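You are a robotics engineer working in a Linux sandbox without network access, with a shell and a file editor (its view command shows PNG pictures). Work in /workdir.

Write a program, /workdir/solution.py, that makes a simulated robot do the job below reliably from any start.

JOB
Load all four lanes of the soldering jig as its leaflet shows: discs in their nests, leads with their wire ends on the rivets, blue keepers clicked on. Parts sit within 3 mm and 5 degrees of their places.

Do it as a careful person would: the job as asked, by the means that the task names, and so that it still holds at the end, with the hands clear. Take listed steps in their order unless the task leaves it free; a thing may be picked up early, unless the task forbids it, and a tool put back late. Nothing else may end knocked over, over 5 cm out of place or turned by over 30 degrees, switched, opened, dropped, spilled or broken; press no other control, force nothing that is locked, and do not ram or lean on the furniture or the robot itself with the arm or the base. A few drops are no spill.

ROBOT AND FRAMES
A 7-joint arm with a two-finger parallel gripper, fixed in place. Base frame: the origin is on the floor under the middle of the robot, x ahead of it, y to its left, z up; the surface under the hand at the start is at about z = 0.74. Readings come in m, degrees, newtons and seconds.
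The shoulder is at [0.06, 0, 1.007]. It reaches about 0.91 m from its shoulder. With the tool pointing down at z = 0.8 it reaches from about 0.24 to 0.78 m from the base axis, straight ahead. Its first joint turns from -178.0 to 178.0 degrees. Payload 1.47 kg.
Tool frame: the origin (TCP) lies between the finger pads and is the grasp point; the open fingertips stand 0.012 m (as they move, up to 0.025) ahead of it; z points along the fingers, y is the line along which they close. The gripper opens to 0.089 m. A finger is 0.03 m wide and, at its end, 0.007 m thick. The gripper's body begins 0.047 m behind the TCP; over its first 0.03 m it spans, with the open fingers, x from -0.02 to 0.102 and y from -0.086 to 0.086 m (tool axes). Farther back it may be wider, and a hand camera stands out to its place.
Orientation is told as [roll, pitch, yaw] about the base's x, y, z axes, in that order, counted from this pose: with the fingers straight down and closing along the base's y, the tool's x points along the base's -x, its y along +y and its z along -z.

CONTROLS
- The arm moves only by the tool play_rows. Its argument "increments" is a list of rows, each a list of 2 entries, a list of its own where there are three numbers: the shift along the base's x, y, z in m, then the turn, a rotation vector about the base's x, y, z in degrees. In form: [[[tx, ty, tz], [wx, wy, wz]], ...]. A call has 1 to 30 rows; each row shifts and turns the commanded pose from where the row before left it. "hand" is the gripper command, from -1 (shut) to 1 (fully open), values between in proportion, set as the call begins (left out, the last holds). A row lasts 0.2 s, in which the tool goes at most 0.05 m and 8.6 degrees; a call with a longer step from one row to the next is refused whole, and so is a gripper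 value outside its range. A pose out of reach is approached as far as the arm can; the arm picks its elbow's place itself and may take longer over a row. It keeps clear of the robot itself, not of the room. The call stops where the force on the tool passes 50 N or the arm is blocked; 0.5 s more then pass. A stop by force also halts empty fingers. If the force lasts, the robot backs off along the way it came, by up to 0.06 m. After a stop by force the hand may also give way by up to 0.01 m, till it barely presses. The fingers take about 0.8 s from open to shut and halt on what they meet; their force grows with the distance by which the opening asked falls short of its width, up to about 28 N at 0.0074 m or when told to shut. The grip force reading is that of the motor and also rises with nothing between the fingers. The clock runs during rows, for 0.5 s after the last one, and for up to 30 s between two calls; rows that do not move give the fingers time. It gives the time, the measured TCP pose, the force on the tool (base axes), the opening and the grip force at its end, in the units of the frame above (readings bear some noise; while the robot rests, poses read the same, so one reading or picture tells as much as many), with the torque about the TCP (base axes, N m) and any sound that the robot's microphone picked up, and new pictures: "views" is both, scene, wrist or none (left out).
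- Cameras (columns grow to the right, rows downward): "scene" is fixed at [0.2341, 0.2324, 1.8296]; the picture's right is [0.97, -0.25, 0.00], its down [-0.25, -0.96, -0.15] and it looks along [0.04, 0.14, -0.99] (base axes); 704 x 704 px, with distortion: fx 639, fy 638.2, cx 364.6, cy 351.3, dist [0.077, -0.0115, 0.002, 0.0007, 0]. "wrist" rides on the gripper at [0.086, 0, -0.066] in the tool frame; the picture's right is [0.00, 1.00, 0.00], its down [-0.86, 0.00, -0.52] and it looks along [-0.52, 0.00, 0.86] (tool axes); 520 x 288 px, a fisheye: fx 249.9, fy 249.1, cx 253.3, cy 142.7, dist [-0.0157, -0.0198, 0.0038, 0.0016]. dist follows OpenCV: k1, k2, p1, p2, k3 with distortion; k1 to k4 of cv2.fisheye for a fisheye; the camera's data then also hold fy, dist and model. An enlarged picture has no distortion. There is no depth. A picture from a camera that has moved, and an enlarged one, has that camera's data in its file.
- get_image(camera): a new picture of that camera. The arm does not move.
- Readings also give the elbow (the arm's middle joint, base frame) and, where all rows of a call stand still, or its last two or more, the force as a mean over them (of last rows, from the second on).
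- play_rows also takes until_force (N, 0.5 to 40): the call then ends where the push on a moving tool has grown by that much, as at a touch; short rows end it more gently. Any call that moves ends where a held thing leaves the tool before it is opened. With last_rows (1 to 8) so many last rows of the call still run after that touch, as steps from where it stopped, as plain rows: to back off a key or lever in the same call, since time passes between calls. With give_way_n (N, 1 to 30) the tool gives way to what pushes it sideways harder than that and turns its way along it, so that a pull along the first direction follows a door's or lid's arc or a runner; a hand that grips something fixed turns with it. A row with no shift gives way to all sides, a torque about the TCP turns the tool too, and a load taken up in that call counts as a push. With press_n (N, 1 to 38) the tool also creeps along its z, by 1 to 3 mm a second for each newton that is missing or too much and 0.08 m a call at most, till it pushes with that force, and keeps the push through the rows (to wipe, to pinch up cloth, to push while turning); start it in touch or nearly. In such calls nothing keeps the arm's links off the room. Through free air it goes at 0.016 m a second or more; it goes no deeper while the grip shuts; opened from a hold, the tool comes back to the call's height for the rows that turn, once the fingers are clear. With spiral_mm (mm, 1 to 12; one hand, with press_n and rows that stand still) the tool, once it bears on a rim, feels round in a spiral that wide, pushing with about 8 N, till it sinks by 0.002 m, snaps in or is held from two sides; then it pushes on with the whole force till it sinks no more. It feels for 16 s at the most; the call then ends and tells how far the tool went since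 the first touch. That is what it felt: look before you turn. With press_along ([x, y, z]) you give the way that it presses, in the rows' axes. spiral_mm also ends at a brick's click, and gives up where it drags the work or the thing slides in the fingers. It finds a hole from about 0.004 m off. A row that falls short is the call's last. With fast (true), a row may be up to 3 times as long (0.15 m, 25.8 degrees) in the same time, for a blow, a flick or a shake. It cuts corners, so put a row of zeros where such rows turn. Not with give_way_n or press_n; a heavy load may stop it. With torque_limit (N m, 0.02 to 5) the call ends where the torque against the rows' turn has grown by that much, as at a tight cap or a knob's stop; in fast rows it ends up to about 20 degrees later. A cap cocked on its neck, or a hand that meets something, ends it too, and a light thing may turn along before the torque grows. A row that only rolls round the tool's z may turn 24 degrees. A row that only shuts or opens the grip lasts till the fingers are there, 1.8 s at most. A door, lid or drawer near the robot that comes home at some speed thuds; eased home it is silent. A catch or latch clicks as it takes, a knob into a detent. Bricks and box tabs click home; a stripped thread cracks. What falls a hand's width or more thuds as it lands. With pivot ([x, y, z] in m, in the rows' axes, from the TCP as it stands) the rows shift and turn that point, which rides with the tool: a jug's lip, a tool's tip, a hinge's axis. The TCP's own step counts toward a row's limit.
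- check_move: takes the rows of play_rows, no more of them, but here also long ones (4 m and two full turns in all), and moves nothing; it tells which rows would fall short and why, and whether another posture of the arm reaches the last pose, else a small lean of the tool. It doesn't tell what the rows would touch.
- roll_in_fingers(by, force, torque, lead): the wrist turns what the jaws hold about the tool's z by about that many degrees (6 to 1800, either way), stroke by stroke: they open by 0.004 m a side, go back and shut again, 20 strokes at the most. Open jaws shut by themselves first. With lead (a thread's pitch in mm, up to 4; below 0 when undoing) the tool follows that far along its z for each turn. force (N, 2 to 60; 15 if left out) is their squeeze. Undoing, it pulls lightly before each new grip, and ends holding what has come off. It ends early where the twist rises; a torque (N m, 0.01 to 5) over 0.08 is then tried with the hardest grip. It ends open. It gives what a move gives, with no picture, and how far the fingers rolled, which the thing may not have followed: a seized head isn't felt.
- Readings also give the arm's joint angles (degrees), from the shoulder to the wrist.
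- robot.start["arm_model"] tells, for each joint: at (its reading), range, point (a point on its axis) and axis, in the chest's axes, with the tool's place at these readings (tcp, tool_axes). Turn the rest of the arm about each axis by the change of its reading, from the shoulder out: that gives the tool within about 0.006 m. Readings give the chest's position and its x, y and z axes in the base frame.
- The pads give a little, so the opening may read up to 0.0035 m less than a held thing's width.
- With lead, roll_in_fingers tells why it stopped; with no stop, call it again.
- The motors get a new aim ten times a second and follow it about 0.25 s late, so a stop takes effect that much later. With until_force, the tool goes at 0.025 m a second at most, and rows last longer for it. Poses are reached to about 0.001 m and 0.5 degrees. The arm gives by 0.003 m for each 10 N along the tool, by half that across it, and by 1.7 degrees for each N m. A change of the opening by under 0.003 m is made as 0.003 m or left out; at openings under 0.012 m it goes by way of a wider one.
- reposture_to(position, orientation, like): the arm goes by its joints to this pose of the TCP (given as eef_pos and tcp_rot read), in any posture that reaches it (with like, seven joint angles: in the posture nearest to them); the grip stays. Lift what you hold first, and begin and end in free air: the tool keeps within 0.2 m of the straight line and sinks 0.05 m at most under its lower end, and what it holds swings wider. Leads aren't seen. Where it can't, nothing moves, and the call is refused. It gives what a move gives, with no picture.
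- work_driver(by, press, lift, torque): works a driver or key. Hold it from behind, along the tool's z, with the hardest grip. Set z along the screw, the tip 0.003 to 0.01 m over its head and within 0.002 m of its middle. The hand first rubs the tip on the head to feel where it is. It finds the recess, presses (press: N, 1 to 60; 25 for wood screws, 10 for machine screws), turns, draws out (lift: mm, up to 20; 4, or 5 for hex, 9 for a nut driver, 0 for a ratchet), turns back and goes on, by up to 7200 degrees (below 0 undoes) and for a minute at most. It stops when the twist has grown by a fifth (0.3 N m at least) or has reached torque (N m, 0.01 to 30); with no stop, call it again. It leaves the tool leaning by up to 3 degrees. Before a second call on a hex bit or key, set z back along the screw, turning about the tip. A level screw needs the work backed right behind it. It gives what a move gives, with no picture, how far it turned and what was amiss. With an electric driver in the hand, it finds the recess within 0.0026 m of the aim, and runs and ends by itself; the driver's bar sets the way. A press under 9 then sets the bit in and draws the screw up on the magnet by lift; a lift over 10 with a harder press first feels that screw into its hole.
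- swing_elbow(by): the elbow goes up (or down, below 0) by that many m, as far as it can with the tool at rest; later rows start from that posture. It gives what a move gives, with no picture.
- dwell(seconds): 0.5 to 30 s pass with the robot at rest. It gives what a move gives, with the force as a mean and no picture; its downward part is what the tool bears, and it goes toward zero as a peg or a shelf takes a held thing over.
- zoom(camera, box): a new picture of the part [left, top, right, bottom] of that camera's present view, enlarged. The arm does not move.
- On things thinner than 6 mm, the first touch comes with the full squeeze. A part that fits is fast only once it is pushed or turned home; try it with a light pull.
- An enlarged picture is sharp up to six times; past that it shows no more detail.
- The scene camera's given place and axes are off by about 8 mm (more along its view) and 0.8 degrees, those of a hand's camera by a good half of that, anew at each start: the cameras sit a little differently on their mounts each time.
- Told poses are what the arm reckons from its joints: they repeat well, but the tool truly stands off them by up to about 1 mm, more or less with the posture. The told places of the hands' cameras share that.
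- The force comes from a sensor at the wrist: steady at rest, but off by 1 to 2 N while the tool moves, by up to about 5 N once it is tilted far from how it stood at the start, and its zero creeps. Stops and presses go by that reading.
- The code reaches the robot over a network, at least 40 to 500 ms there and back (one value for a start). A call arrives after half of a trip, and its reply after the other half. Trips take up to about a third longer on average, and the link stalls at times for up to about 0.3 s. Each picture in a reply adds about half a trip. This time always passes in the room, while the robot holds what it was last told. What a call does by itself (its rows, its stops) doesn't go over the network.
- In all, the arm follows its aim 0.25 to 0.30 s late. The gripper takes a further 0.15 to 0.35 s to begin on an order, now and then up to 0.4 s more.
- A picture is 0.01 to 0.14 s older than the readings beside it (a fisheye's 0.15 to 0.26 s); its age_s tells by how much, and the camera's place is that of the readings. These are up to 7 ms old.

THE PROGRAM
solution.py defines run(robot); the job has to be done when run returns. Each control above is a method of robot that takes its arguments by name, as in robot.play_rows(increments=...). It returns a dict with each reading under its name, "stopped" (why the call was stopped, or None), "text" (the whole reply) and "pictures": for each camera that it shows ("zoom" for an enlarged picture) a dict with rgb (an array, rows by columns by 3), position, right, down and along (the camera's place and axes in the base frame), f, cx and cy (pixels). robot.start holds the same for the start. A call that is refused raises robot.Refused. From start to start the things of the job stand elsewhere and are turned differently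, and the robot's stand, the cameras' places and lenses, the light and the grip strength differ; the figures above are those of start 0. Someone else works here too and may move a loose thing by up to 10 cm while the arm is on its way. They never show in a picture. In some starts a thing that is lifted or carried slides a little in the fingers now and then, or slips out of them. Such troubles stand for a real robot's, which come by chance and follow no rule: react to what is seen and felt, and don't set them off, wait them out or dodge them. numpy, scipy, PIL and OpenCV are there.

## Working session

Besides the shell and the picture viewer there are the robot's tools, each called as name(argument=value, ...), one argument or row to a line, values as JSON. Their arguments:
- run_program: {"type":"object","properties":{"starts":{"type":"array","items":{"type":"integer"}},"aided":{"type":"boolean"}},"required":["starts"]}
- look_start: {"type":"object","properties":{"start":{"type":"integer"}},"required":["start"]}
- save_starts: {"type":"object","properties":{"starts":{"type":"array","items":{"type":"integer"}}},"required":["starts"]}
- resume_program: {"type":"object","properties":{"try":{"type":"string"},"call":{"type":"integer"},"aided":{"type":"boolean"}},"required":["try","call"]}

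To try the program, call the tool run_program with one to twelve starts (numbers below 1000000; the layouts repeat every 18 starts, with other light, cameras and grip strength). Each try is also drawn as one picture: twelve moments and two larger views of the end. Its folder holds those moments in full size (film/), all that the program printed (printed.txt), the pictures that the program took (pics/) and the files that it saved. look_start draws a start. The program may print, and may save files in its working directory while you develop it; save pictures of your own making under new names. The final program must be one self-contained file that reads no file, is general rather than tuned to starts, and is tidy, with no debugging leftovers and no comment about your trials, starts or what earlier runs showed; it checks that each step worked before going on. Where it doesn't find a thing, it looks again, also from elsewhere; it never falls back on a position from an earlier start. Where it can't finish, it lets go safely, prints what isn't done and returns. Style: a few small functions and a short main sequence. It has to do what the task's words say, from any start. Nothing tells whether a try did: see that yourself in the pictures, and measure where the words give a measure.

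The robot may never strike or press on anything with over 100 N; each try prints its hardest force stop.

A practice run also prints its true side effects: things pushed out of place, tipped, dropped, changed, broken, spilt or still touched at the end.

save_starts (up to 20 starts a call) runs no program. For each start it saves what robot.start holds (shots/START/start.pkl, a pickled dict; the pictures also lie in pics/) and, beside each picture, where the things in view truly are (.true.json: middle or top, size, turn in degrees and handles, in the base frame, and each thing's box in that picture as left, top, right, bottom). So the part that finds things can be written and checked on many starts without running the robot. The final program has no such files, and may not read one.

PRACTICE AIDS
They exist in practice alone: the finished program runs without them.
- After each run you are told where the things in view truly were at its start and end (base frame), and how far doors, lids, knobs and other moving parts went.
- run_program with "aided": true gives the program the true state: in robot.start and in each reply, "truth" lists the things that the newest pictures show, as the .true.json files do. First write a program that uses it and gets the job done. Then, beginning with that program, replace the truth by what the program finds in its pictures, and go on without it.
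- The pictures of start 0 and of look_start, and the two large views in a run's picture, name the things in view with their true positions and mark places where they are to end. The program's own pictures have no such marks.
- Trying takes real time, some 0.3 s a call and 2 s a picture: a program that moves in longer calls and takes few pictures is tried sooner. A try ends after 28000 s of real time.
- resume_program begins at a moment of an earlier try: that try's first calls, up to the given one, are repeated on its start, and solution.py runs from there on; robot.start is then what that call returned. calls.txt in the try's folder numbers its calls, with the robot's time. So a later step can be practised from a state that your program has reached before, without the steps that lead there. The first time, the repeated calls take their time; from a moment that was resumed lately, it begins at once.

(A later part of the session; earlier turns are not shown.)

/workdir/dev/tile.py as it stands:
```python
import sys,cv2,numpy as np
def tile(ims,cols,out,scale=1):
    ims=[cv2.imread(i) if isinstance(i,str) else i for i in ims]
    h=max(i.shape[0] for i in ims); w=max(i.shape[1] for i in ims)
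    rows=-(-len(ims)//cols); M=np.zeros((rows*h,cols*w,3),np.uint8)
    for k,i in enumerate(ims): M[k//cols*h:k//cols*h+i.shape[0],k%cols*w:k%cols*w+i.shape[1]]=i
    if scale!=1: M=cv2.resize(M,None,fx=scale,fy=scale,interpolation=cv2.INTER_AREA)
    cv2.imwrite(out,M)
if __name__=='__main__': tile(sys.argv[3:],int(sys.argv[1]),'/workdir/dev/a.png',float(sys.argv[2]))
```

```bash
cd /workdir; cat src/2_things.py; cat src/3_vision.py
```

```text
# ---------------------------------------------------------------- the things

# A tint tells how a solid stands out from what is around it, in log brightness, redness and blueness.
PLAIN, BLACK, BLUE, RED = (0, 0, 0), (-2, 0, 0.5), (0, -0.7, 1.4), (0, 2, 0)
BROWN, COPPER, STEEL = (0, 3, 0), (2, 2, 0), (0, -1.5, 3)

LANES = (78, 26, -26, -78)
REST_SLOTS = (63, 21, -21, -63)
PLATE_TOP = 10


def notch(xs, inner, outer, floor, top, bevel=(2.5, 3.55)):
    """Two bevelled cheeks and the floor between them."""
    cheek = np.vstack([box(xs, (inner, outer), (8, top - bevel[1])), box(xs, (inner + bevel[0], outer), (top,))])
    return mirrored(cheek) + [box(xs, (-inner, inner), (8, floor))]


def jig_shape():
    """Origin on the table under the middle of the saddles, x towards the nests."""
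    guide = np.vstack([box((13.2, 16.9), (-5, 5), (22, 26.4)), box((14.8, 16.9), (-5, 5), (28,))])
    lane = [drum(85, 0, [(17, 10), (17, 22)]), box((-227, -215), (-15, 15), (10, 26.5)),
            *(place(shift(85) @ turn("z", angle), guide) for angle in (42, -42, 138, -138)),
            *notch((98.6, 102.8), 2.85, 6.25, 22, 34.8, (1.7, 2.35)), *notch((-7, 7), 5.05, 18, 25.5, 35),
            *notch((-182.2, -176), 5.4, 13, 25.4, 34), *notch((-192.8, -187.7), 5.4, 13, 25.4, 34),
            *mirrored(drum(0, 12.5, [(2, 35), (2, 43.9), (1, 45)], 12))]
    return Shape((BROWN, [box((-234.5, 112.6), (-111.8, 111.8), (0.2, PLATE_TOP - 0.2))]),
                 (STEEL, [points + (0, y, 0) for y in LANES for points in lane]))


def rest_shape():
    """Origin on the table under the middle, x towards the wire ends of the leads that it holds."""
    slot = notch((102, 112), 5.6, 13, 21.4, 28) + notch((-58, -48), 5.6, 13, 21.4, 28)
    return Shape((BROWN, [box((-117.5, 117.5), (-85, 85), (0, 8))]),
                 (PLAIN, [box((-115, -105), (-82, 82), (8, 22.6))] + [p + (0, y, 0) for y in REST_SLOTS for p in slot]))


def disc_shape():
    """Origin in the middle of the underside, x towards the T."""
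    stem = shift(13.6, 0, 6.4) @ turn("y", 20.4)
    return Shape((BLACK, [drum(0, 0, [(12.8, 3), (12.8, 6)]), drum(0, 0, [(9, 0), (9, 3)])]),
                 (COPPER, mirrored(*(drum(x, y, [(1.85, 6), (1.85, 6.6)], 8) for x, y in ((-0.8, 8), (-5.7, 5.6))))),
                 ((1, 0, 0), [box((5.7, 13.6), (-2.35, 2.35), (6, 6.76))]),
                 ((0, 0, 3), [place(stem, box((-0.38, 0.38), (-2.35, 2.35), (0, 12.2))),
                              place(stem, box((-0.38, 0.38), (-14, 14), (12.2, 15.5)))]))


def lead_shape():
    """Origin in the grommet, x towards the wire ends, the red wire at +y."""
    def wire(*points):
        return [rod(a, b, 1.35) for a, b in zip(points, points[1:])]

    red = wire((210, 1.8, 0), (238, 5.2, 0), (256, 7.5, 0), (266.3, 8, 0))
    red += wire((0, 2.7, 0), (-8, 2.7, 0), (-17.8, 8.55, 0))
    green = wire((210, 0.4, 1.6), (238, -2.9, 0), (261.4, -5.8, 0)) + wire((0, 0, 0), (-17.8, 0, 0))
    grommet = place(turn("y", 90), drum(0, 0, [(8.9, -2.25), (10.1, -0.9), (10.1, 0.9), (8.9, 2.25)]))
    return Shape((BLACK, [rod((10, 0, 0), (210.4, 0, 0), 4.5, 16), rod((0, 0, 0), (10, 0, 0), 4.9, 16), grommet]),
                 (RED, red), ((-1, -1, 0), green + [points * (1, -1, 1) for points in red]),
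                 ((0, 0, 3), [rod((-17.8, y, 0), (-44.9, y, 0), 3.2, 12) for y in (-8.55, 0, 8.55)]))


def keeper_shape():
    """Origin in the middle of the underside, z towards the knob, the holes along y."""
    return Shape((BLUE, [box((-6.9, 6.9), (-17.9, 17.9), (0.1, 8.9)), box((-6.75, 6.75), (-7.8, 7.8), (8.9, 20.8))]),
                 (PLAIN, mirrored(drum(0, 12.5, [(2.4, 0), (2.4, 9)], 12))))


def fingertip(opening):
    """How far the fingertips stand ahead of the TCP."""
    return np.sqrt(55 ** 2 - (opening / 2 - 9) ** 2) - 30


@lru_cache(maxsize=None)
def fingers(opening):
    half, tip = opening / 2, fingertip(opening)
    links = np.vstack([box((-15, 15), (half + 2, half + 17), (tip - 37,)),
                       box((-18, 18), (5, 56 + 0.35 * opening), (-50,))])
    return Shape((PLAIN, mirrored(box((-15, 15), (half, half + 7), (tip - 40, tip)), links,
                                  box((-7.5, 7.5), (half + 7, half + 13), (tip - 40, tip - 12)))), grain=4)


# The gripper's body, the box on its back, the camera and the wrist, all a little oversize.
HAND = Shape((PLAIN, [box((-39, 39), (-56, 56), (-150, -45)), box((-60, -33), (-30, 30), (-132, -84)),
                      box((39, 115), (-25, 25), (-115, -53)), drum(0, 0, [(52, -150), (52, -300)], 12)]), grain=10)
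JIG, REST = jig_shape(), rest_shape()
# The leaflet is a tent; its origin is the middle of its front foot, x away from the reader.
LEAFLET = Shape((PLAIN, [np.vstack([box((0, 193), (-210, 210), (0,)), box((96,), (-210, 210), (265,))])]), grain=3)


# ---------------------------------------------------------------- fitting models to pictures

def camera_pose(picture):
    axes = Rotation.from_matrix(np.c_[picture["right"], picture["down"], picture["along"]]).as_matrix()
    return frame(axes, 1000 * np.array(picture["position"]))


def sample(image, pixels):
    return cv2.remap(image, pixels.astype(np.float32), None, cv2.INTER_LINEAR, borderMode=cv2.BORDER_REPLICATE)


class View:
    """An enlarged wrist picture, with the poses of the camera and of the fingers that stand in it."""

    def __init__(self, picture, tool, mount, opening):
        self.tool, self.camera = tool, tool @ mount
        self.focal, self.centre = picture["f"], np.array([picture["cx"], picture["cy"]])
        self.covers = [(fingers(round(opening)), tool)]
        rgb = cv2.GaussianBlur(picture["rgb"].astype(np.float32), (0, 0), 1.0)
        red, green, blue = cv2.split(np.log(rgb + 6))
        self.colour = cv2.merge([(red + green + blue) / 3, red - green, blue - green])
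        self.tone = np.sqrt(rgb / 255)

    @property
    def eye(self):
        return self.camera[:3, 3]

    def project(self, points):
        local = (points - self.eye) @ self.camera[:3, :3]
        return local[..., :2] / np.maximum(local[..., 2:], 1) * self.focal + self.centre

    def shows(self, points):
        pixels = self.project(points)
        shown = ((pixels > 3) & (pixels < len(self.tone) - 4)).all(1)
        for shape, pose in self.covers:
            shown[shown] = ~shape.hides(place(inv(pose), points[shown]), place(inv(pose), self.eye))
        return shown

    def outline(self, shape, pose, count):
        """About `count` points on the shape's edges at most, those in sight: (points, outward, tints)."""
        eye = place(inv(pose), self.eye)
        span = min(norm(np.ptp(shape.corners, axis=0)) / norm(eye - shape.middle), len(self.tone) / self.focal)
        points, outward, owners, rim = shape.outline(eye, 8 * span / count)
        keep = self.shows(place(pose, points))
        keep[keep] = ~shape.hides(points[keep], eye, owners[keep])
        return place(pose, points[keep]), outward[keep] @ pose[:3, :3].T, (shape.tints[owners] * rim[:, None])[keep]

    def contrast(self, shape, poses, margin):
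        """How well the colours step across the shape's outline, for each of a stack of like poses."""
        points, outward, tints = self.outline(shape, poses[0], 300)
        points, outward, tints = (values[tints.any(1)] for values in (points, outward, tints))
        if len(points) == 0:
            return np.zeros(len(poses))
        step = self.project(points + margin * outward) - self.project(points)
        pixels = self.project(place(poses @ inv(poses[0]), points))
        change = sample(self.colour, pixels - step) - sample(self.colour, pixels + step)
        return np.clip(np.einsum("npc,pc->np", change, tints), -0.5, 1).sum(1)

    def edges(self, points, outward, reach):
        """For each point the way out to the likeliest edge within `reach`, its strength, and pixels per mm."""
        pixels = self.project(points)
        step = self.project(points + outward) - pixels
        scale = norm(step, axis=1)
        width = int(np.clip(reach * np.median(scale), 2, 25))
        offsets = np.arange(-width - 2, width + 3)
        profile = sample(self.tone, pixels[:, None] + offsets[:, None] * unit(step)[:, None])
        slope = norm(profile[:, 2:] - profile[:, :-2], axis=2)
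        trio, offsets = np.stack([slope[:, :-2], slope[:, 1:-1], slope[:, 2:]]), offsets[2:-2]
        merit = (trio.argmax(0) == 1) * np.sqrt(trio[1]) * np.exp(-1.5 * (offsets / width) ** 2)
        before, peak, after = trio[:, np.arange(len(points)), merit.argmax(1)]
        fraction = np.clip(0.5 * (before - after) / np.minimum(before - 2 * peak + after, -1e-6), -0.5, 0.5)
        strength = np.clip((peak - 0.02) / 0.06, 0, 1) * merit.any(1)
        return (offsets[merit.argmax(1)] + fraction) / scale, strength, scale


def nudges(x=(0,), y=(0,), z=(0,)):
    return np.array([shift(*offset) for offset in product(x, y, z)])


def search(shape, views, families, margin=1.3):
    """The pose that explains the views' colours best, out of several stacks of like poses."""
    scores = [sum(view.contrast(shape, poses, margin) for view in views) for poses in families]
    best = np.argmax([score.max() for score in scores])
    return families[best][scores[best].argmax()]


def refine(shape, views, guess, doubt, reaches=(2.5, 2, 1.5, 1, 0.7, 0.7)):
    """Pull the shape's edges onto those in the views; gives the pose and the share of edges that were met.

    `doubt` tells how far off the guess may be: three turns and three shifts, in an upright frame headed like it.
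    """
    level = shift(*place(guess, shape.middle)) @ turn("z", bearing(guess[:3, 0]))
    change, pose, prior = np.zeros(6), guess, np.diag(1 / np.square(doubt))
    for reach in reaches:
        found = []
        for view in views:
            points, outward, _ = view.outline(shape, pose, 600)
            if len(points) > 10:
                lever, normal = place(inv(level), points), outward @ level[:3, :3]
                found.append((np.c_[np.radians(np.cross(lever, normal)), normal], *view.edges(points, outward, reach)))
        if not found:
            return guess, 0.0
        slopes, misses, strength, scale = map(np.concatenate, zip(*found))
        step = np.zeros(6)
        for _ in range(5):
            left = (misses - slopes @ step) / np.maximum(reach / 3, 0.6 / scale)
            weights = strength / (1 + left ** 2) ** 1.5 * np.minimum(scale, 5) ** 2 * 200 / len(misses)
            step = np.linalg.solve(slopes.T * weights @ slopes + prior, slopes.T * weights @ misses - prior @ change)
        change += step
        pose = level @ screw(change[:3], change[3:]) @ inv(level) @ guess
    return pose, float(np.mean((abs(left) < 1.5) & (strength > 0.2)))


# ---------------------------------------------------------------- the table from above

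class Chart:
    """The table top from above, as layers of brightness and of kinds of colour."""
    CELL, SIZE = 2, 600

    def __init__(self, views, origin):
        self.origin, self.eye = origin, views[0].eye
        steps = (np.arange(self.SIZE) - self.SIZE // 2) * self.CELL
        self.points = place(origin, np.dstack([*np.meshgrid(steps, steps), np.zeros((self.SIZE, self.SIZE))]))
        colour, seen = np.zeros((self.SIZE, self.SIZE, 3), np.float32), np.zeros((self.SIZE, self.SIZE), bool)
        for view in views:
            shown = np.uint8(view.shows(self.points.reshape(-1, 3))).reshape(seen.shape)
            fresh = (cv2.erode(shown, np.ones((7, 7))) > 0) & ~seen
            colour[fresh] = sample(view.colour, view.project(self.points))[fresh]
            seen |= fresh
        central = colour[seen & (norm(self.points - origin[:3, 3], axis=2) < 260)]
        counts, reds, blues = np.histogram2d(*central[:, 1:].T, bins=100, range=[(-1, 1), (-1, 1)])
        row, column = np.unravel_index(cv2.GaussianBlur(counts, (0, 0), 1).argmax(), counts.shape)
        light, red, blue = cv2.split(colour - np.float32([central[:, 0].mean(), reds[row] + 0.01, blues[column] + 0.01]))
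        table = seen & (abs(red) < 0.055) & (abs(blue) < 0.09) & (light > -0.3)
        broad = cv2.morphologyEx(np.uint8(table), cv2.MORPH_OPEN, np.ones((15, 15)))
        top = cv2.fillConvexPoly(np.zeros_like(broad), cv2.convexHull(cv2.findNonZero(broad)), 1)
        seen &= cv2.dilate(top, np.ones((21, 21))) > 0
        layers = dict(light=light, table=table, red=np.clip(red - 0.3, 0, 0.5), brown=(red > 0.2) & (blue > -0.6),
                      grey=(blue > 0.09) & (abs(red - 0.05) < 0.2), blue=(blue > 0.45) & (blue + red > 0.1) & (red < 0))
        self.layers = {name: np.float32(layer * seen) for name, layer in layers.items()}

    def cells(self, points):
        return np.int32(np.round(place(inv(self.origin), points)[..., :2] / self.CELL) + self.SIZE // 2)

    def erase(self, shape, pose):
        """Blank out what a thing covers."""
        rays = place(pose, shape.corners) - self.eye
        outline = cv2.convexHull(self.cells(self.eye + rays * (self.origin[2, 3] - self.eye[2]) / rays[:, 2:]))
        for layer in self.layers.values():
            cv2.fillConvexPoly(layer, outline, 0)

    def find(self, template, step, least, count=1, length=0):
        """The best places of a template, which is a function of the layers' means over rectangles."""
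        middle, size = (self.SIZE // 2,) * 2, (self.SIZE,) * 2
        best, angles = np.full(size, -9, np.float32), np.zeros(size)
        for angle in range(0, 360, step):
            warp = cv2.getRotationMatrix2D(middle, angle, 1)
            turned = lru_cache(lambda name: cv2.warpAffine(self.layers[name], warp, size))

            def mean(name, x, y, long, wide):
                blurred = cv2.blur(turned(name), (long // self.CELL | 1, wide // self.CELL | 1))
                return np.roll(blurred, (-round(y / self.CELL), -round(x / self.CELL)), (0, 1))

            score = cv2.warpAffine(template(mean), warp, size, flags=cv2.INTER_LINEAR | cv2.WARP_INVERSE_MAP)
            angles[score > best] = angle
            best = np.maximum(best, score)
        found = []
        while len(found) < count and best.max() > least:
            cell = np.unravel_index(best.argmax(), size)
            found.append((float(best[cell]),frame(self.origin[:3, :3], self.points[cell]) @ turn("z", angles[cell])))
            ends = self.cells(place(found[-1][1], [(-length, 0, 0), (length, 0, 0)]))
            cv2.line(best, *ends.tolist(), -9, (20 if length else 40) // self.CELL)
        return found


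def plate_score(mean, x, long, wide):
    """A brown rectangle with no brown just outside it."""
    outside = sum(mean("brown", x + side * (long + 10) / 2, 0, 8, wide) + mean("brown", x, side * (wide + 10) / 2, long, 8)
                  for side in (1, -1))
    return mean("brown", x, 0, long, wide) - outside / 8


def jig_score(mean):
    steel = mean("grey", 87, 0, 24, 180) + mean("grey", 0, 0, 12, 190) + mean("grey", -221, 0, 10, 180)
    return plate_score(mean, -61, 347, 224) + steel / 3


def rest_score(mean):
    return plate_score(mean, 0, 235, 170)


def leaflet_score(mean):
    ends = mean("table", 0, 235, 20, 30) + mean("table", 0, -235, 20, 30)
    return np.minimum(mean("grey", 7, 0, 10, 420), mean("table", -9, 0, 10, 420) + 0.2) + ends / 6


def lead_score(mean):
    """A grey line with the sleeves at one end and the red wire at the other, about the middle of the sheath."""
    line = mean("grey", 0, 0, 200, 4) - np.maximum(mean("grey", 0, 12, 200, 4), mean("grey", 0, -12, 200, 4))
    ends = mean("grey", -138, 0, 24, 20) - mean("grey", 140, 0, 40, 20) + 4 * mean("red", 140, 0, 40, 20)
    return np.minimum(line, 0.4 - 2 * mean("light", 0, 0, 200, 4)) + np.minimum(ends, 1) / 4


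def disc_score(mean):
    sides = [mean("light", x, y, 6, 6) for x, y in ((19, 0), (-19, 0), (0, 19), (0, -19))]
    darker = np.median(sides, axis=0) - mean("light", 0, 0, 18, 18)
    return np.minimum(darker, 2 * mean("grey", 0, 0, 18, 18) - mean("grey", 0, 0, 50, 50) - 3 * mean("blue", 0, 0, 18, 18))


def keeper_score(mean):
    return mean("blue", 0, 0, 18, 18) - 0.5 * mean("blue", 0, 0, 60, 60)
```

```bash
cd /workdir; cat dev/lib.py dev/v1.py dev/base.py dev/t0.py dev/t3.py
```

```text
import glob,pickle,json,sys,time,re
sys.path.insert(0,'/workdir/dev')
from tile import tile
exec(''.join(open(f).read() for f in sorted(glob.glob('/workdir/src/[1-9]_*.py'))))
np.set_printoptions(precision=2,suppress=True,linewidth=170)
def draw(view,rgb,things,count=900):
    im=(255*(rgb[:,:,::-1]/255.)**.8).astype('uint8').copy()
    for shape,pose,col in things:
        P,_,_=view.outline(shape,pose,count)
        for u in view.project(P): im[int(round(u[1])),int(round(u[0]))]=col
    return im
exec(open('/workdir/dev/lib.py').read())
ims=[]
for f in sorted(glob.glob('/workdir/runs/010*/shots.pkl')):
    S=pickle.load(open(f,'rb'))[:2]; views=[]
    for s in S:
        T=s['T'].copy(); T[:3,3]*=1000; views.append(View(s['pic'],T,inv(T)@camera_pose(s['pic']),89))
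    v=views[0]; t0=time.time()
    origin=shift(v.eye[0],v.eye[1],750)@turn('z',bearing(v.eye-[60,0,0]))@shift(90)
    c=Chart(views,origin); im=np.dstack([c.layers['blue']*255+c.layers['grey']*120,c.layers['table']*120+c.layers['grey']*120,c.layers['brown']*200+c.layers['grey']*120]).clip(0,255).astype('uint8').copy()
    t1=time.time(); out=[]
    jig=c.find(jig_score,3,0); lf=c.find(leaflet_score,3,0); t2=time.time()
    c.erase(LEAFLET,lf[0][1]@shift(z=-10))
    leads=c.find(lead_score,2,0.05,6,200); t3=time.time(); keepers=c.find(keeper_score,360,.1,6)
    rest=None
    L=dict(c.layers); c.layers={k:v.copy() for k,v in L.items()}; c.erase(JIG,jig[0][1]@shift(z=-10)); rest=c.find(rest_score,3,0); c.layers=L
    for s,p in leads[:4]: c.erase(lead_shape(),p@shift(-105))
    discs=c.find(disc_score,45,.05,6); 
    for name,F,L in (('J',jig,100),('F',lf,50),('R',rest,100),('L',leads,100),('D',discs,8),('K',keepers,8)):
        out.append(name+' '+' '.join('%.2f'%s for s,_ in F))
        for k,(s,p) in enumerate(F):
            a,b=c.cells(place(p,[(-L*(name=='L'),0,0),(L,0,0)])).tolist(); col=(255,255,255) if k<4 else (0,255,255); cv2.line(im,a,b,col,1); cv2.putText(im,name+str(k),a,0,.4,col,1)
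    rel=inv(jig[0][1])@lf[0][1]
    print(f.split('/')[-2],*out,rel[:2,3].round(),round(bearing(rel[:3,0])),sep=' | '); ims.append(im[:,150:450])
tile(ims,6,'/workdir/dev/a.png')
import numpy as np, cv2, pickle
from scipy.spatial.transform import Rotation as Rot
np.set_printoptions(precision=4, suppress=True, linewidth=160)
DOWN = np.diag([-1., 1., -1.])
def frame(R=np.eye(3), p=(0,0,0)):
    T=np.eye(4); T[:3,:3]=R; T[:3,3]=p; return T
def rot(axis,deg): return Rot.from_euler(axis,deg,degrees=True).as_matrix()
def pose_of(r): return frame(rot('xyz',r['tcp_rot'])@DOWN, r['eef_pos'])
def euler_of(T): return Rot.from_matrix(T[:3,:3]@DOWN).as_euler('xyz',degrees=True)
inv=np.linalg.inv
CAMR=np.array([[0,1,0],[-0.857,0,-0.515],[-0.515,0,0.857]]).T
CAM=frame(Rot.from_matrix(CAMR).as_matrix(),(0.086,0,-0.066))
def cam_of(p):
    R=Rot.from_matrix(np.array([p['right'],p['down'],p['along']]).T).as_matrix()
    return frame(R,p['position'])
def fish(P,p):
    r=np.hypot(P[...,0],P[...,1]); th=np.arctan2(r,P[...,2]); k=p['dist']
    d=th*(1+k[0]*th**2+k[1]*th**4+k[2]*th**6+k[3]*th**8)/np.maximum(r,1e-9)
    return np.stack([p['f']*d*P[...,0]+p['cx'],p['fy']*d*P[...,1]+p['cy']],-1)
class Kin:
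    def __init__(s,start):
        m=start['arm_model']; s.at=np.radians(m['at']); s.rng=np.radians(m['range'])
        c=np.array(start['chest position']); s.pt=np.array(m['point'])+c
        s.ax=np.array(m['axis']); s.ax/=np.linalg.norm(s.ax,axis=1)[:,None]
        s.T0=frame(Rot.from_matrix(np.array(m['tool_axes']).T).as_matrix(),np.array(m['tcp'])+c)
    def fk(s,q):
        T=np.eye(4); J=np.zeros((6,7)); P=[];A=[]
        Rs=Rot.from_rotvec(s.ax*(q-s.at)[:,None]).as_matrix()
        for i in range(7):
            A.append(T[:3,:3]@s.ax[i]); P.append(T[:3,:3]@s.pt[i]+T[:3,3])
            T=T@frame(Rs[i],s.pt[i]-Rs[i]@s.pt[i])
        T=T@s.T0; A=np.array(A);P=np.array(P)
        return T,np.vstack([np.cross(A,T[:3,3]-P).T,A.T]),P
    def ik(s,T):
        az=np.arctan2(T[1,3],T[0,3]-.06)
        yaw=np.arctan2(-T[0,1],T[1,1])
        q=np.array([az,.3,0,1.5,0,1.2,(az-yaw)%(2*np.pi)-np.pi])
        for i in range(60):
            F,J,_=s.fk(q)
            e=np.r_[T[:3,3]-F[:3,3],.3*Rot.from_matrix(T[:3,:3]@F[:3,:3].T).as_rotvec()]
            if np.linalg.norm(e)<2e-4: break
            J[3:]*=.3; J[:,2]=0
            d=J.T@np.linalg.solve(J@J.T+1e-4*np.eye(6),e)
            q+=d*min(1,.4/np.abs(d).max())
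        else: return None
        q[6]=(q[6]+np.pi)%(2*np.pi)-np.pi
        return q if ((q>s.rng[:,0])&(q<s.rng[:,1])).all() else None
class Arm:
    def __init__(s,robot):
        s.robot=robot; s.r=robot.start; s.kin=Kin(robot.start); s.wrist=robot.start['pictures']['wrist']; s.shots=[]
    @property
    def T(s): return pose_of(s.r)
    def move(s,T,step=.04,turn=7,**kw):
        A=s.T; d=T[:3,3]-A[:3,3]; w=Rot.from_matrix(T[:3,:3]@A[:3,:3].T).as_rotvec(degrees=True)
        n=max(1,int(np.ceil(max(np.linalg.norm(d)/step,np.linalg.norm(w)/turn))))
        rows=[[(d/n).tolist(),(w/n).tolist()]]*n
        for i in range(0,n,30):
            s.r=s.robot.play_rows(increments=rows[i:i+30],**kw)
            if s.r['stopped']: print('stopped',s.r['stopped']); break
        return s.r
    def hand(s,w,**kw):
        s.r=s.robot.play_rows(increments=[[[0,0,0],[0,0,0]]],hand=float(np.clip(2*w/.089-1,-1,1)),**kw); return s.r
    def repost(s,T):
        q=s.kin.ik(T)
        s.r=s.robot.reposture_to(position=T[:3,3].tolist(),orientation=euler_of(T).tolist(),like=np.degrees(q).tolist()); return s.r
    def zoom(s,name,P,half):
        c=inv(s.T@CAM)@np.r_[P,1]; u=fish(c[:3],s.wrist); h=max(half/np.linalg.norm(c[:3])*250,24)
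        box=[int(max(0,u[0]-h)),int(max(0,u[1]-h)),int(min(520,u[0]+h)),int(min(288,u[1]+h))]
        z=s.robot.zoom(camera='wrist',box=box); p=z['pictures']['zoom']
        s.shots.append(dict(name=name,pic=p,T=s.T,q=s.r['joint angles'],box=box,width=s.r['width']))
        return p
    def save(s): pickle.dump(s.shots,open('shots.pkl','wb'))
def view_pose(P,dist,az,el,off=-12):
    """camera at azimuth az (direction from P to camera), elevation el; P appears off degrees from centre"""
    d=rot('z',az)@rot('y',-el)@np.array([1.,0,0]); pos=np.array(P)+dist*d
    along=-d; right=rot('z',az)@np.array([0,-1.,0]); down=np.cross(along,right)
    R=np.array([right,down,along]).T@rot('x',off)
    return frame(R,pos)@inv(CAM)
MM=1e-3
OUT=np.diag([1.,-1,-1])
def tipz(w): return -30+np.sqrt(55**2-(w/2-9)**2)
def chart(T):
    x,y,z=T[:3,3]-[.06,0,0]; az=np.degrees(np.arctan2(y,x)); R=rot('z',-az)@T[:3,:3]@OUT
    ax=np.cross([0,0,1.],R[:,2]); sw=ax/max(np.linalg.norm(ax),1e-9)*np.arccos(np.clip(R[2,2],-1,1)); R=Rot.from_rotvec(-sw).as_matrix()@R
    return np.array([az,np.hypot(x,y),z,sw[0],sw[1],np.degrees(np.arctan2(R[1,0],R[0,0]))])
def unchart(c):
    A=rot('z',c[0]); return frame(A@Rot.from_rotvec([c[3],c[4],0]).as_matrix()@rot('z',c[5])@OUT,A@[c[1],0,c[2]]+[.06,0,0])
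class A2(Arm):
    def __init__(s,robot): super().__init__(robot); s.aim=s.T
    def follow(s,poses,step=.04,turn=7,**kw):
        rows=[];A=s.aim
        for T in poses:
            d=T[:3,3]-A[:3,3]; w=Rot.from_matrix(T[:3,:3]@A[:3,:3].T).as_rotvec(degrees=True)
            n=max(1,int(np.ceil(max(np.linalg.norm(d)/step,np.linalg.norm(w)/turn)))); rows+=[[(d/n).tolist(),(w/n).tolist()]]*n; A=T
        s.aim=A
        for i in range(0,len(rows),30):
            s.r=s.robot.play_rows(increments=rows[i:i+30],**kw)
            if s.r['stopped']: print('stopped',s.r['stopped']); s.aim=s.T; break
        return s.r
    def travel(s,T,z=.85):
        a,b=chart(s.aim),chart(T); a2,b2=a.copy(),b.copy(); a2[2]=max(a[2],z); b2[2]=max(b[2],z)
        n=int(max(abs(a[0]-b[0])/5,abs(a[5]-b[5])/6.5,np.degrees(np.linalg.norm((a-b)[3:5]))/6,abs(a[1]-b[1])/.035))+1
        return s.follow([unchart(c) for c in np.linspace(a2,b2,n+1)]+[T])
    def say(s,tag):
        e=inv(s.aim)@s.T
        print(tag,'err',((s.T-s.aim)[:3,3]*1000).round(1),Rot.from_matrix(e[:3,:3]).as_rotvec(degrees=True).round(1),'F',s.r['ft_force'],'w',s.r['width'],s.r['grasp_force'],'q',s.r['joint angles'],[k+':'+str(v) for k,v in s.r.items() if k not in ('stopped','text','time_s','eef_pos','tcp_rot','ft_force','ft_torque','width','grasp_force','joint angles','elbow','chest position','pictures','truth','chest axes')])
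    def look(s,name,P,half=.04): s.r=s.robot.dwell(seconds=.5); s.zoom(name,P,half); s.save()
def up(T,d): return frame(np.eye(3),(0,0,d))@T
def grasp(P,lean,w,depth,x0=0):
    R=rot('y',-lean)@OUT
    return frame(R,(np.array(P)-R@[x0,0,tipz(w)-depth])*MM)
JIG=frame(rot('z',.05),(.5229,.006,.7405))
def jigp(x,y,z): return JIG@frame(np.eye(3),np.array([x,y,z])*MM)
def run(robot):
    a=A2(robot); c=robot.start['pictures']['scene']; P=c['position']+c['along']*(.74-c['position'][2])/c['along'][2]
    az=np.degrees(np.arctan2(P[1],P[0]-.06)); r=np.hypot(P[0]-.06,P[1])
    if a.T[2,3]<1.08: a.follow([up(a.T,1.08-a.T[2,3])])
    a.repost(view_pose(rot('z',az)@[max(r-.05,.36),0,.74]+[.06,0,0],.54,az,90,0)); a.r=robot.dwell(seconds=.5)
    for box in ([83,20,263,200],[243,20,423,200]):
        a.shots.append(dict(name='s',pic=robot.zoom(camera='wrist',box=box)['pictures']['zoom'],T=a.T))
    a.shots.append(dict(name='f',pic=robot.get_image(camera='wrist')['pictures']['wrist'],T=a.T)); a.save()
    p=a.shots[0]['pic']; print(p['f'],p['cx'],p['cy'],a.r['joint angles'],a.r['time_s'])
```

View /workdir/start0/pics/000_scene.png

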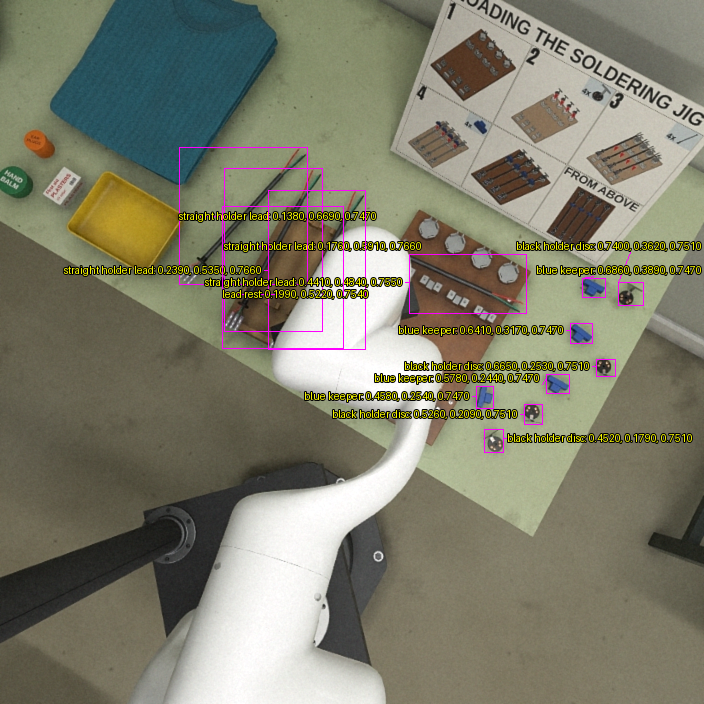

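```bash
cd /workdir; ls runs; ls runs/010_start0; cat dev/tile.py dev/sheet.py; python3 -c "
import json
d=json.load(open('shots/0/pics/000_scene.true.json'))
print(json.dumps(d)[:3000])"
```

```text
002_start1
003_start4
004_start4
005_start4
006_start4
008_start4
009_start4
010_start0
010_start1
010_start11
010_start13
010_start15
010_start2
010_start3
010_start5
010_start6
010_start7
010_start8
010_start9
calls.txt
film
film.png
pics
printed.txt
shots.pkl
solution.py
import sys,cv2,numpy as np
def tile(ims,cols,out,scale=1):
    ims=[cv2.imread(i) if isinstance(i,str) else i for i in ims]
    h=max(i.shape[0] for i in ims); w=max(i.shape[1] for i in ims)
    rows=-(-len(ims)//cols); M=np.zeros((rows*h,cols*w,3),np.uint8)
    for k,i in enumerate(ims): M[k//cols*h:k//cols*h+i.shape[0],k%cols*w:k%cols*w+i.shape[1]]=i
    if scale!=1: M=cv2.resize(M,None,fx=scale,fy=scale,interpolation=cv2.INTER_AREA)
    cv2.imwrite(out,M)
if __name__=='__main__': tile(sys.argv[3:],int(sys.argv[1]),'/workdir/dev/a.png',float(sys.argv[2]))
import pickle,sys,cv2,glob
sys.path.insert(0,'/workdir/dev'); from tile import tile
S=pickle.load(open(sorted(glob.glob('/workdir/runs/*/shots.pkl'))[-1],'rb'))
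ims=[]
for s in S:
    im=(255*(s['pic']['rgb'][:,:,::-1]/255.)**.7).astype('uint8').copy(); cv2.putText(im,s['name'],(5,30),0,1,(0,0,255),2); ims.append(im)
tile(ims,int(sys.argv[1]),'/workdir/dev/a.png',float(sys.argv[2]))
{"time_s": 0.0, "things": [{"name": "black holder disc", "centre": [0.526, 0.209, 0.751], "size": [0.032, 0.028, 0.021], "yaw": 67.0, "tilt": 0, "foot_top_z": [0.74, 0.761], "box": [524, 404, 542, 424]}, {"name": "straight holder lead", "centre": [0.176, 0.591, 0.766], "size": [0.023, 0.315, 0.02], "yaw": -42.0, "tilt": 0, "foot_top_z": [0.756, 0.776], "box": [224, 168, 322, 331]}, {"name": "black holder disc", "centre": [0.74, 0.362, 0.751], "size": [0.032, 0.028, 0.021], "yaw": -137.0, "tilt": 0, "foot_top_z": [0.74, 0.761], "box": [618, 282, 643, 305]}, {"name": "straight holder lead", "centre": [0.138, 0.669, 0.747], "size": [0.023, 0.315, 0.02], "yaw": -54.0, "tilt": 2, "foot_top_z": [0.733, 0.762], "box": [179, 147, 307, 284]}, {"name": "black holder disc", "centre": [0.665, 0.253, 0.751], "size": [0.032, 0.028, 0.021], "yaw": 74.0, "tilt": 0, "foot_top_z": [0.74, 0.761], "box": [596, 359, 615, 376]}, {"name": "straight holder lead", "centre": [0.239, 0.535, 0.766], "size": [0.023, 0.315, 0.02], "yaw": -42.0, "tilt": 0, "foot_top_z": [0.756, 0.776], "box": [268, 190, 365, 349]}, {"name": "black holder disc", "centre": [0.452, 0.179, 0.751], "size": [0.032, 0.028, 0.021], "yaw": -72.0, "tilt": 0, "foot_top_z": [0.74, 0.761], "box": [484, 429, 503, 452]}, {"name": "straight holder lead", "centre": [0.441, 0.484, 0.755], "size": [0.023, 0.315, 0.02], "yaw": -130.0, "tilt": 0, "foot_top_z": [0.744, 0.765], "box": [409, 254, 526, 313]}, {"name": "blue keeper", "centre": [0.686, 0.389, 0.747], "size": [0.036, 0.014, 0.021], "yaw": -43.0, "tilt": 90,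 "foot_top_z": [0.74, 0.754], "box": [582, 278, 605, 297]}, {"name": "blue keeper", "centre": [0.578, 0.244, 0.747], "size": [0.036, 0.014, 0.021], "yaw": -45.0, "tilt": 90, "foot_top_z": [0.74, 0.754], "box": [546, 374, 569, 393]}, {"name": "blue keeper", "centre": [0.458, 0.254, 0.747], "size": [0.036, 0.014, 0.021], "yaw": 61.0, "tilt": 90, "foot_top_z": [0.74, 0.754], "box": [476, 386, 493, 408]}, {"name": "blue keeper", "centre": [0.641, 0.317, 0.747], "size": [0.036, 0.014, 0.021], "yaw": -54.0, "tilt": 90, "foot_top_z": [0.74, 0.754], "box": [570, 323, 592, 343]}, {"name": "lead rest", "centre": [0.199, 0.522, 0.754], "size": [0.17, 0.235, 0.028], "yaw": -42.0, "tilt": 0, "foot_top_z": [0.74, 0.768], "box": [222, 206, 343, 348]}]}
```

```bash
cd /workdir; cat > dev/v0.py <<'E'
exec(open('/workdir/dev/lib.py').read())
ims=[]
for n in sys.argv[1:]:
    S=pickle.load(open(f'/workdir/runs/010_start{n}/shots.pkl','rb'))[:2]
    ims.append(np.hstack([s['pic']['rgb'][:,:,::-1] for s in S]))
tile(ims,2,'/workdir/dev/a.png',0.9)
E
python3 dev/v0.py 0 1 2 3 5 6
```

```text
(no output)
```

View /workdir/dev/a.png

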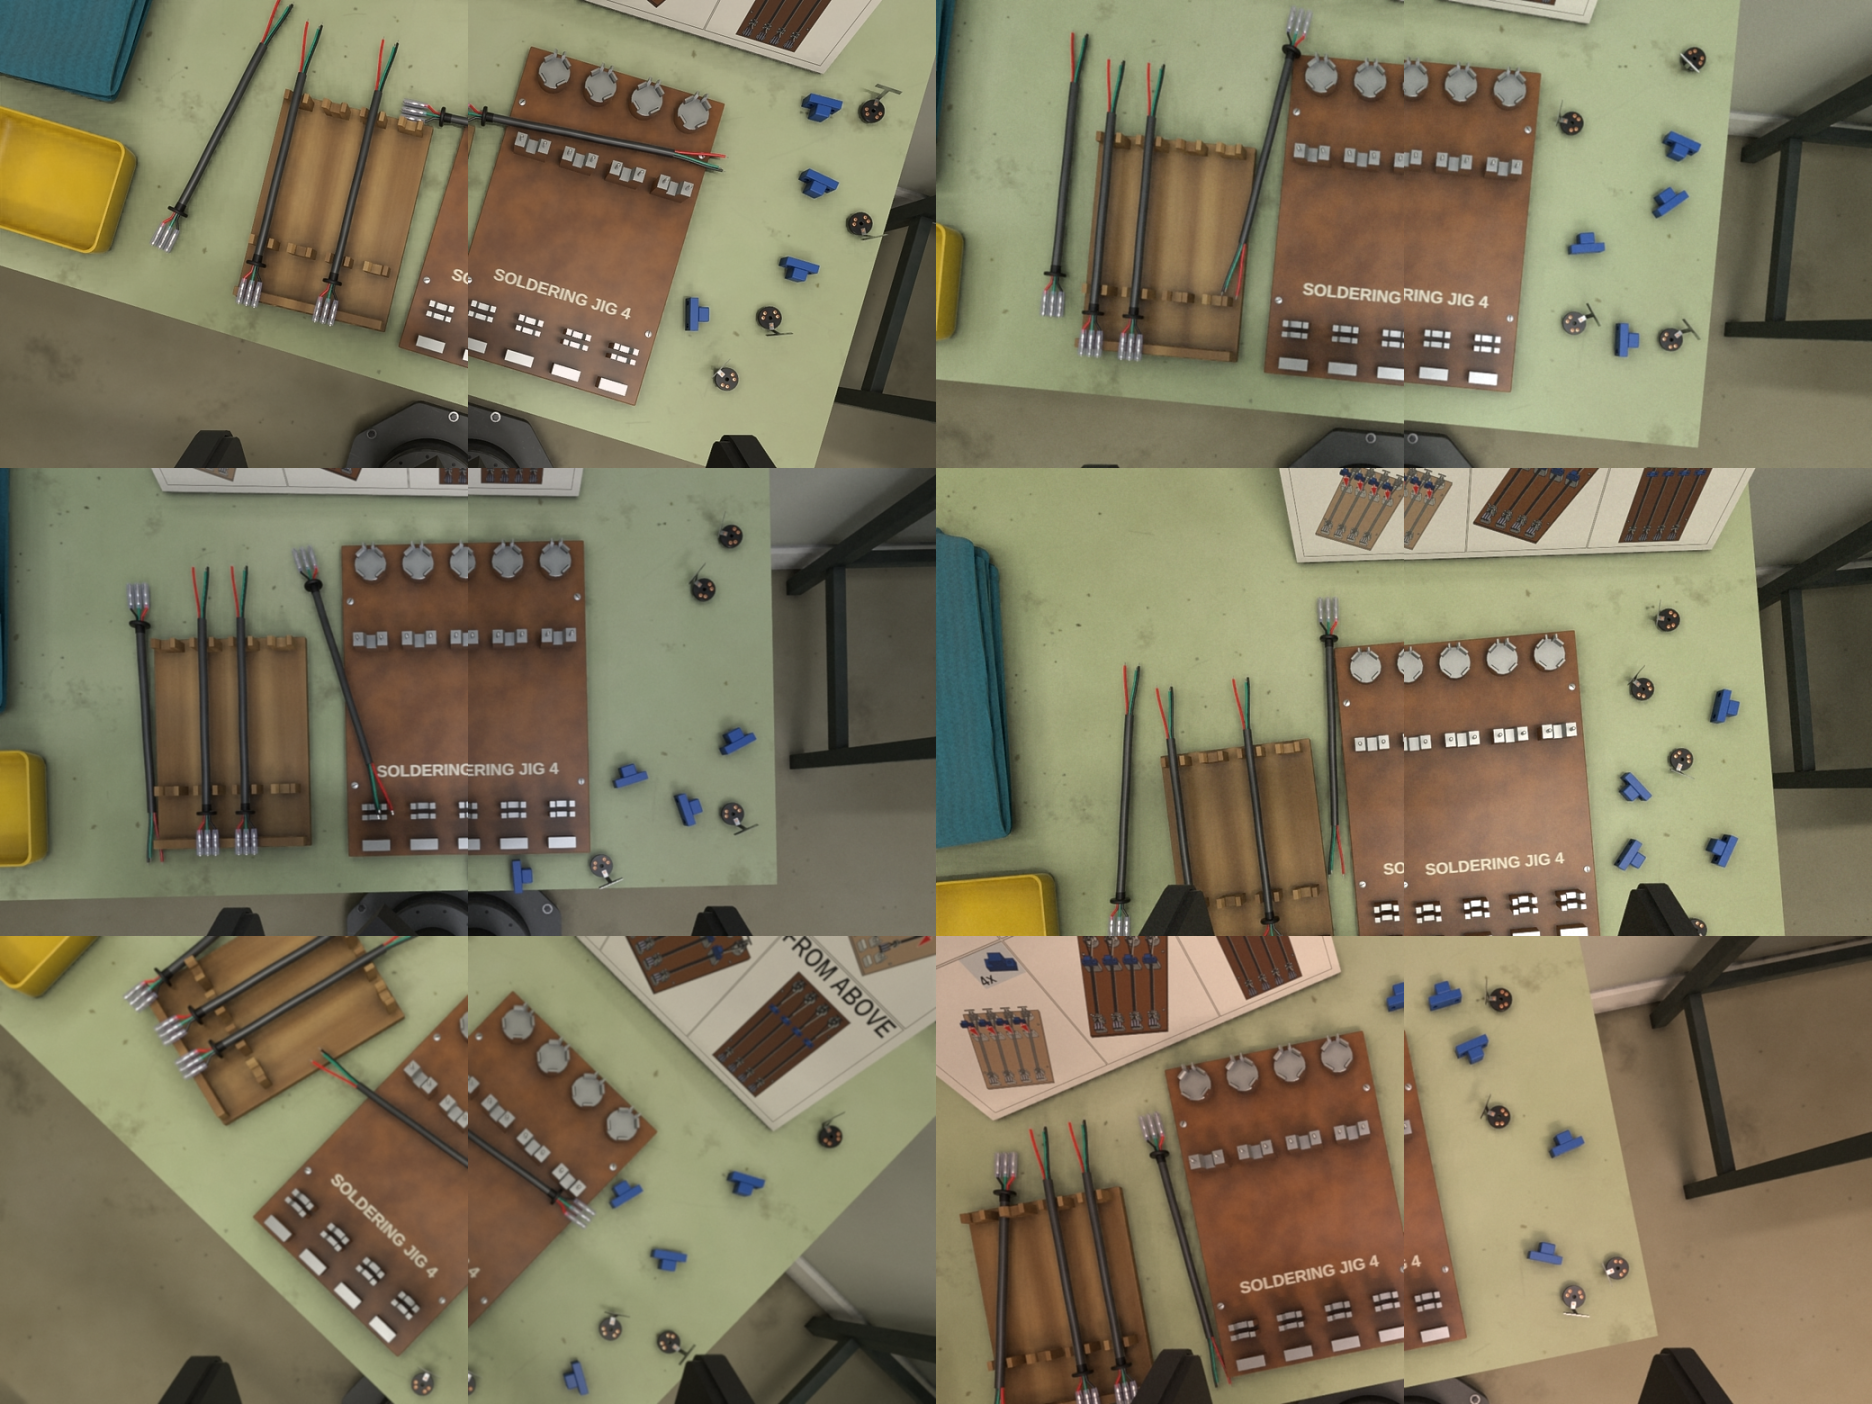

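```bash
cd /workdir; cat dev/t2.py; tail -25 runs/009_start4/printed.txt | cut -c1-420; python3 -c "
import pickle
s=pickle.load(open('shots/0/start.pkl','rb')); print({k:v for k,v in s.items() if k not in('pictures','text')}); print({k:v for k,v in s['pictures']['wrist'].items() if k!='rgb'})"
```

```text
def settle(a,T,tol=.0003):
    a.follow([T]); log=[]
    for k in range(5):
        e=T[:3,3]-a.T[:3,3]; log.append((e*1000).round(1).tolist())
        if np.linalg.norm(e)<tol: break
        a.follow([frame(np.eye(3),e)@a.aim])
    return log
def brief(r): return ' | '.join(l for l in r['text'].split('\n') if not l.startswith(('joint','elbow','chest','tcp_rot','eef','time')))
def run(robot):
    a=A2(robot)
    K=frame(rot('z',-160+90)@rot('y',-90),(.583+.0105*np.cos(np.radians(-70)),-.178+.0105*np.sin(np.radians(-70)),.7475))
    R=np.array([[0,0,1.],[0,1,0],[-1,0,0]]).T; G=frame(R,(np.array([-5.5,0,25.5])-R@[0,0,tipz(16)])*MM)
    a.hand(.032); a.travel(up(K@G,.03),.88); a.follow([K@G],step=.005); a.hand(0); a.say('grip')
    E=frame(np.eye(3),(.007,0,0))
    P=frame(rot('z',-20),(.62,-.24,.7415))@frame(rot('y',28))@inv(E)@frame(rot('z',180))
    a.travel(up(P@G,.03)); a.follow([P@G],step=.003,until_force=3); a.hand(.03); a.follow([up(a.aim,.05)]); 
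    U=frame(rot('z',-20),(.62,-.24,.7405))@inv(E); G=grasp((0,0,11.5),0,16,0,7)
    a.travel(up(U@G,.03)); a.follow([U@G],step=.005); a.hand(0); a.say('grip'); a.look('ugrip',U[:3,3])
    N=jigp(0,78,35)
    a.travel(up(N@G,.013)); print(settle(a,up(N@G,.013))); a.look('khover',N[:3,3],.03)
    for dx,dy in [(x,0) for x in (-3,-2,-1,0,1,2,3)]+[(0,y) for y in (-2,-1,1,2)]:
        H=frame(np.eye(3),(dx*MM,dy*MM,.013))@N@G; log=settle(a,H)
        a.follow([up(a.aim,-.008)],step=.001,until_force=4); print(dx,dy,log,((a.T-N@G)[:3,3]*1000).round(1),a.r['ft_force'])
        a.follow([up(a.aim,.006)],step=.003)
    a.look('khover',N[:3,3],.03)
    H=frame(np.eye(3),(2*MM,2*MM,.011))@N@G; settle(a,H)
    a.r=robot.play_rows(increments=[[[0,0,0],[0,0,0]]]*5,press_n=15,spiral_mm=4); print(brief(a.r),((a.T-N@G)[:3,3]*1000).round(1)); a.aim=a.T; a.look('spiral',N[:3,3],.03)
    a.r=robot.play_rows(increments=[[[0,0,0],[0,0,0]]]*8,press_n=30); print(brief(a.r),((a.T-N@G)[:3,3]*1000).round(1),a.r.keys()); a.aim=a.T; a.look('press',N[:3,3],.03)
    a.follow([up(a.aim,.01)],step=.001,until_force=3); print(brief(a.r),((a.T-N@G)[:3,3]*1000).round(1))
    a.hand(.03); a.follow([up(a.aim,.04)]); a.look('kafter',N[:3,3],.03)
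[[-1.7, -0.6, 1.7], [0.1, 0.5, 0.2], [0.0, -0.5, -0.8], [0.2, 0.8, 0.5], [0.0, -0.5, -0.4]]
stopped stopped in row 9: the force on the tool changed by as much as was asked; the commanded pose now lies on the row's line, as far along as the tool got
-3 0 [[-1.8, -0.5, 1.8], [0.2, -0.0, -0.5], [0.1, -0.1, -0.5], [-0.1, -0.1, 0.6], [-0.1, -0.1, 0.5]] [-3.6 -0.7  8.4] [0.6, 0.0, 0.3]
stopped stopped in row 9: the force on the tool changed by as much as was asked; the commanded pose now lies on the row's line, as far along as the tool got
-2 0 [[-0.5, 0.2, 0.6], [0.6, -0.2, -0.7], [-0.6, 0.1, 0.3], [-0.2, -0.1, -0.6], [0.4, -0.5, 0.7]] [-2.1  0.   8.6] [0.5, 0.1, 1.0]
stopped stopped in row 9: the force on the tool changed by as much as was asked; the commanded pose now lies on the row's line, as far along as the tool got
-1 0 [[0.1, 0.2, 0.3], [0.2, 0.1, 0.2], [0.2, 0.1, 0.2], [-1.0, -0.6, -0.0], [0.5, 0.3, -0.7]] [-0.6  0.2  8.5] [0.3, -0.1, 0.9]
stopped stopped in row 8: the force on the tool changed by as much as was asked; the commanded pose now lies on the row's line, as far along as the tool got
0 0 [[-0.2, 0.4, 0.4], [0.0, 0.3, 0.3], [1.2, -0.0, -0.8], [-0.2, -0.6, 0.3], [-0.8, 0.6, -0.4]] [-0.   0.7  8.4] [0.5, 0.8, 1.3]
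1 0 [[0.5, 0.4, -0.0], [0.0, -0.8, -0.3], [-0.5, 0.7, -0.0], [0.7, 0.4, -0.0], [0.3, -0.6, -0.0]] [ 1.8 -0.3  5. ] [0.6, 0.2, 0.7]
2 0 [[0.1, 0.1, 0.2]] [ 1.4 -0.2  4.8] [1.4, 0.1, 0.0]
stopped stopped in row 9: the force on the tool changed by as much as was asked; the commanded pose now lies on the row's line, as far along as the tool got
3 0 [[0.5, 0.4, -0.0], [0.6, 0.3, 0.2], [-0.8, -0.8, 0.2], [0.4, 0.5, -0.7], [-0.7, 0.7, 0.5]] [2.7 0.8 8. ] [0.4, 0.3, 0.9]
stopped stopped in row 9: the force on the tool changed by as much as was asked; the commanded pose now lies on the row's line, as far along as the tool got
0 -2 [[0.5, -0.2, 0.1], [-0.7, -0.1, -0.1], [0.5, -0.3, -0.0], [-0.2, 1.1, 0.1], [0.1, -0.1, -0.0]] [ 0.2 -1.8  8.3] [0.5, 0.2, 0.8]
stopped stopped in row 9: the force on the tool changed by as much as was asked; the commanded pose now lies on the row's line, as far along as the tool got
0 -1 [[0.6, -0.6, -0.2], [-0.5, 0.9, 0.3], [0.6, -0.6, -0.4], [-0.6, -0.5, 0.4], [0.0, 0.7, -0.3]] [ 0.3 -0.4  8.3] [1.0, 0.2, 0.5]
stopped stopped in row 8: the force on the tool changed by as much as was asked; the commanded pose now lies on the row's line, as far along as the tool got
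0 1 [[0.5, 0.5, -0.3], [0.2, -0.6, -0.3], [0.5, 0.2, 0.8], [-0.5, 0.4, -0.4], [-0.5, 0.3, -0.3]] [0.4 1.2 8.6] [0.9, 0.3, 0.5]
stopped stopped in row 9: the force on the tool changed by as much as was asked; the commanded pose now lies on the row's line, as far along as the tool got
0 2 [[0.2, -0.0, 0.3], [0.4, -0.1, 0.2], [0.4, -0.1, 0.2], [0.4, -0.1, 0.2], [-0.8, 0.3, -0.9]] [0.4 2.3 8.6] [0.7, 0.1, 0.6]
ft_force: [0.2, -0.2, 2.6] | mean force: [-0.92, -1.37, 7.51] | ft_torque: [-0.02, 0.12, 0.0] | width: 0.016 | grasp_force: 28.0 | the tool went since the first touch: [-0.0009, -0.0004, -0.0082] | stopped in row 5: it sank and bears again, or is held from two sides; the commanded pose is now the measured one [ 1.6  0.5 -0.4]
ft_force: [-12.0, -2.9, 27.2] | mean force: [-11.87, -2.47, 25.59] | ft_torque: [0.21, 0.36, -0.02] | width: 0.016 | grasp_force: 27.5 | heard: snap [ 1.9  0.5 -1.6] dict_keys(['stopped', 'text', 'time_s', 'eef_pos', 'tcp_rot', 'ft_force', 'mean force', 'ft_torque', 'width', 'grasp_force', 'joint angles', 'elbow', "joints allow a turn about the tool's z of", 'chest position', 'chest axes', 'heard', 'truth', 'pictures
stopped stopped in row 1: the force on the tool changed by as much as was asked; the commanded pose now lies on the row's line, as far along as the tool got
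ft_force: [-0.9, -0.1, 4.9] | ft_torque: [-0.03, 0.16, -0.01] | width: 0.016 | grasp_force: 27.5 | heard: pop | stopped in row 1: the force on the tool changed by as much as was asked; the commanded pose now lies on the row's line, as far along as the tool got [ 2.3  0.1 -0.4]
{'stopped': None, 'time_s': 0.0, 'eef_pos': [0.2783, 0.366, 1.0388], 'tcp_rot': [-0.1, 0.2, -0.2], 'ft_force': [0.0, 0.0, 0.0], 'ft_torque': [0.0, 0.0, 0.0], 'width': 0.0888, 'grasp_force': 0.1, 'joint angles': [58.9, -10.1, 0.2, 116.0, 0.2, 74.3, -120.7], 'elbow': [0.0599, 0.0, 1.305], 'chest position': [-0.0002, 0.0002, 1.007], 'chest axes': [[1.0, 0.0, 0.0], [0.0, 1.0, 0.0], [0.0, 0.0, 1.0]], 'arm_model': {'at': [58.93, -10.13, 0.16, 115.99, 0.2, 74.32, -120.71], 'range': [[-175.0, 175.0], [-116.0, 118.0], [-175.0, 175.0], [-3.0, 181.0], [-175.0, 175.0], [-95.0, 178.0], [-175.0, 175.0]], 'point': [[0.06, 0.0, 0.0], [0.06, 0.0, 0.0], [0.0334, -0.0441, 0.2884], [0.06, 0.0002, 0.2977], [0.2401, 0.3011, 0.2786], [0.2401, 0.3011, 0.2786], [0.2788, 0.3661, 0.1814]], 'axis': [[0.0, 0.0, 1.0], [-0.8566, 0.516, 0.0], [-0.0907, -0.1506, 0.9844], [-0.858, 0.5136, -0.0005], [0.4942, 0.8253, -0.2733], [-0.8575, 0.5144, 0.0028], [-0.0041, -0.0012, -1.0]], 'slides': [False, False, False, False, False, False, False], 'tcp': [0.2781, 0.3659, 0.0316], 'tool_axes': [[-1.0, 0.0043, 0.004], [0.0043, 1.0, -0.0012], [-0.0041, -0.0012, -1.0]]}}
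{'position': array([0.1918, 0.3665, 1.1054]), 'right': array([2.8e-03, 1.0e+00, 2.0e-04]), 'down': array([ 0.8583, -0.0025,  0.5131]), 'along': array([ 0.5131, -0.0014, -0.8583]), 'f': 249.9, 'cx': 253.3, 'cy': 142.7, 'fy': 249.1, 'dist': array([-0.0157, -0.0198,  0.0038,  0.0016]), 'model': 'fisheye', 'age_s': 0.176}
```

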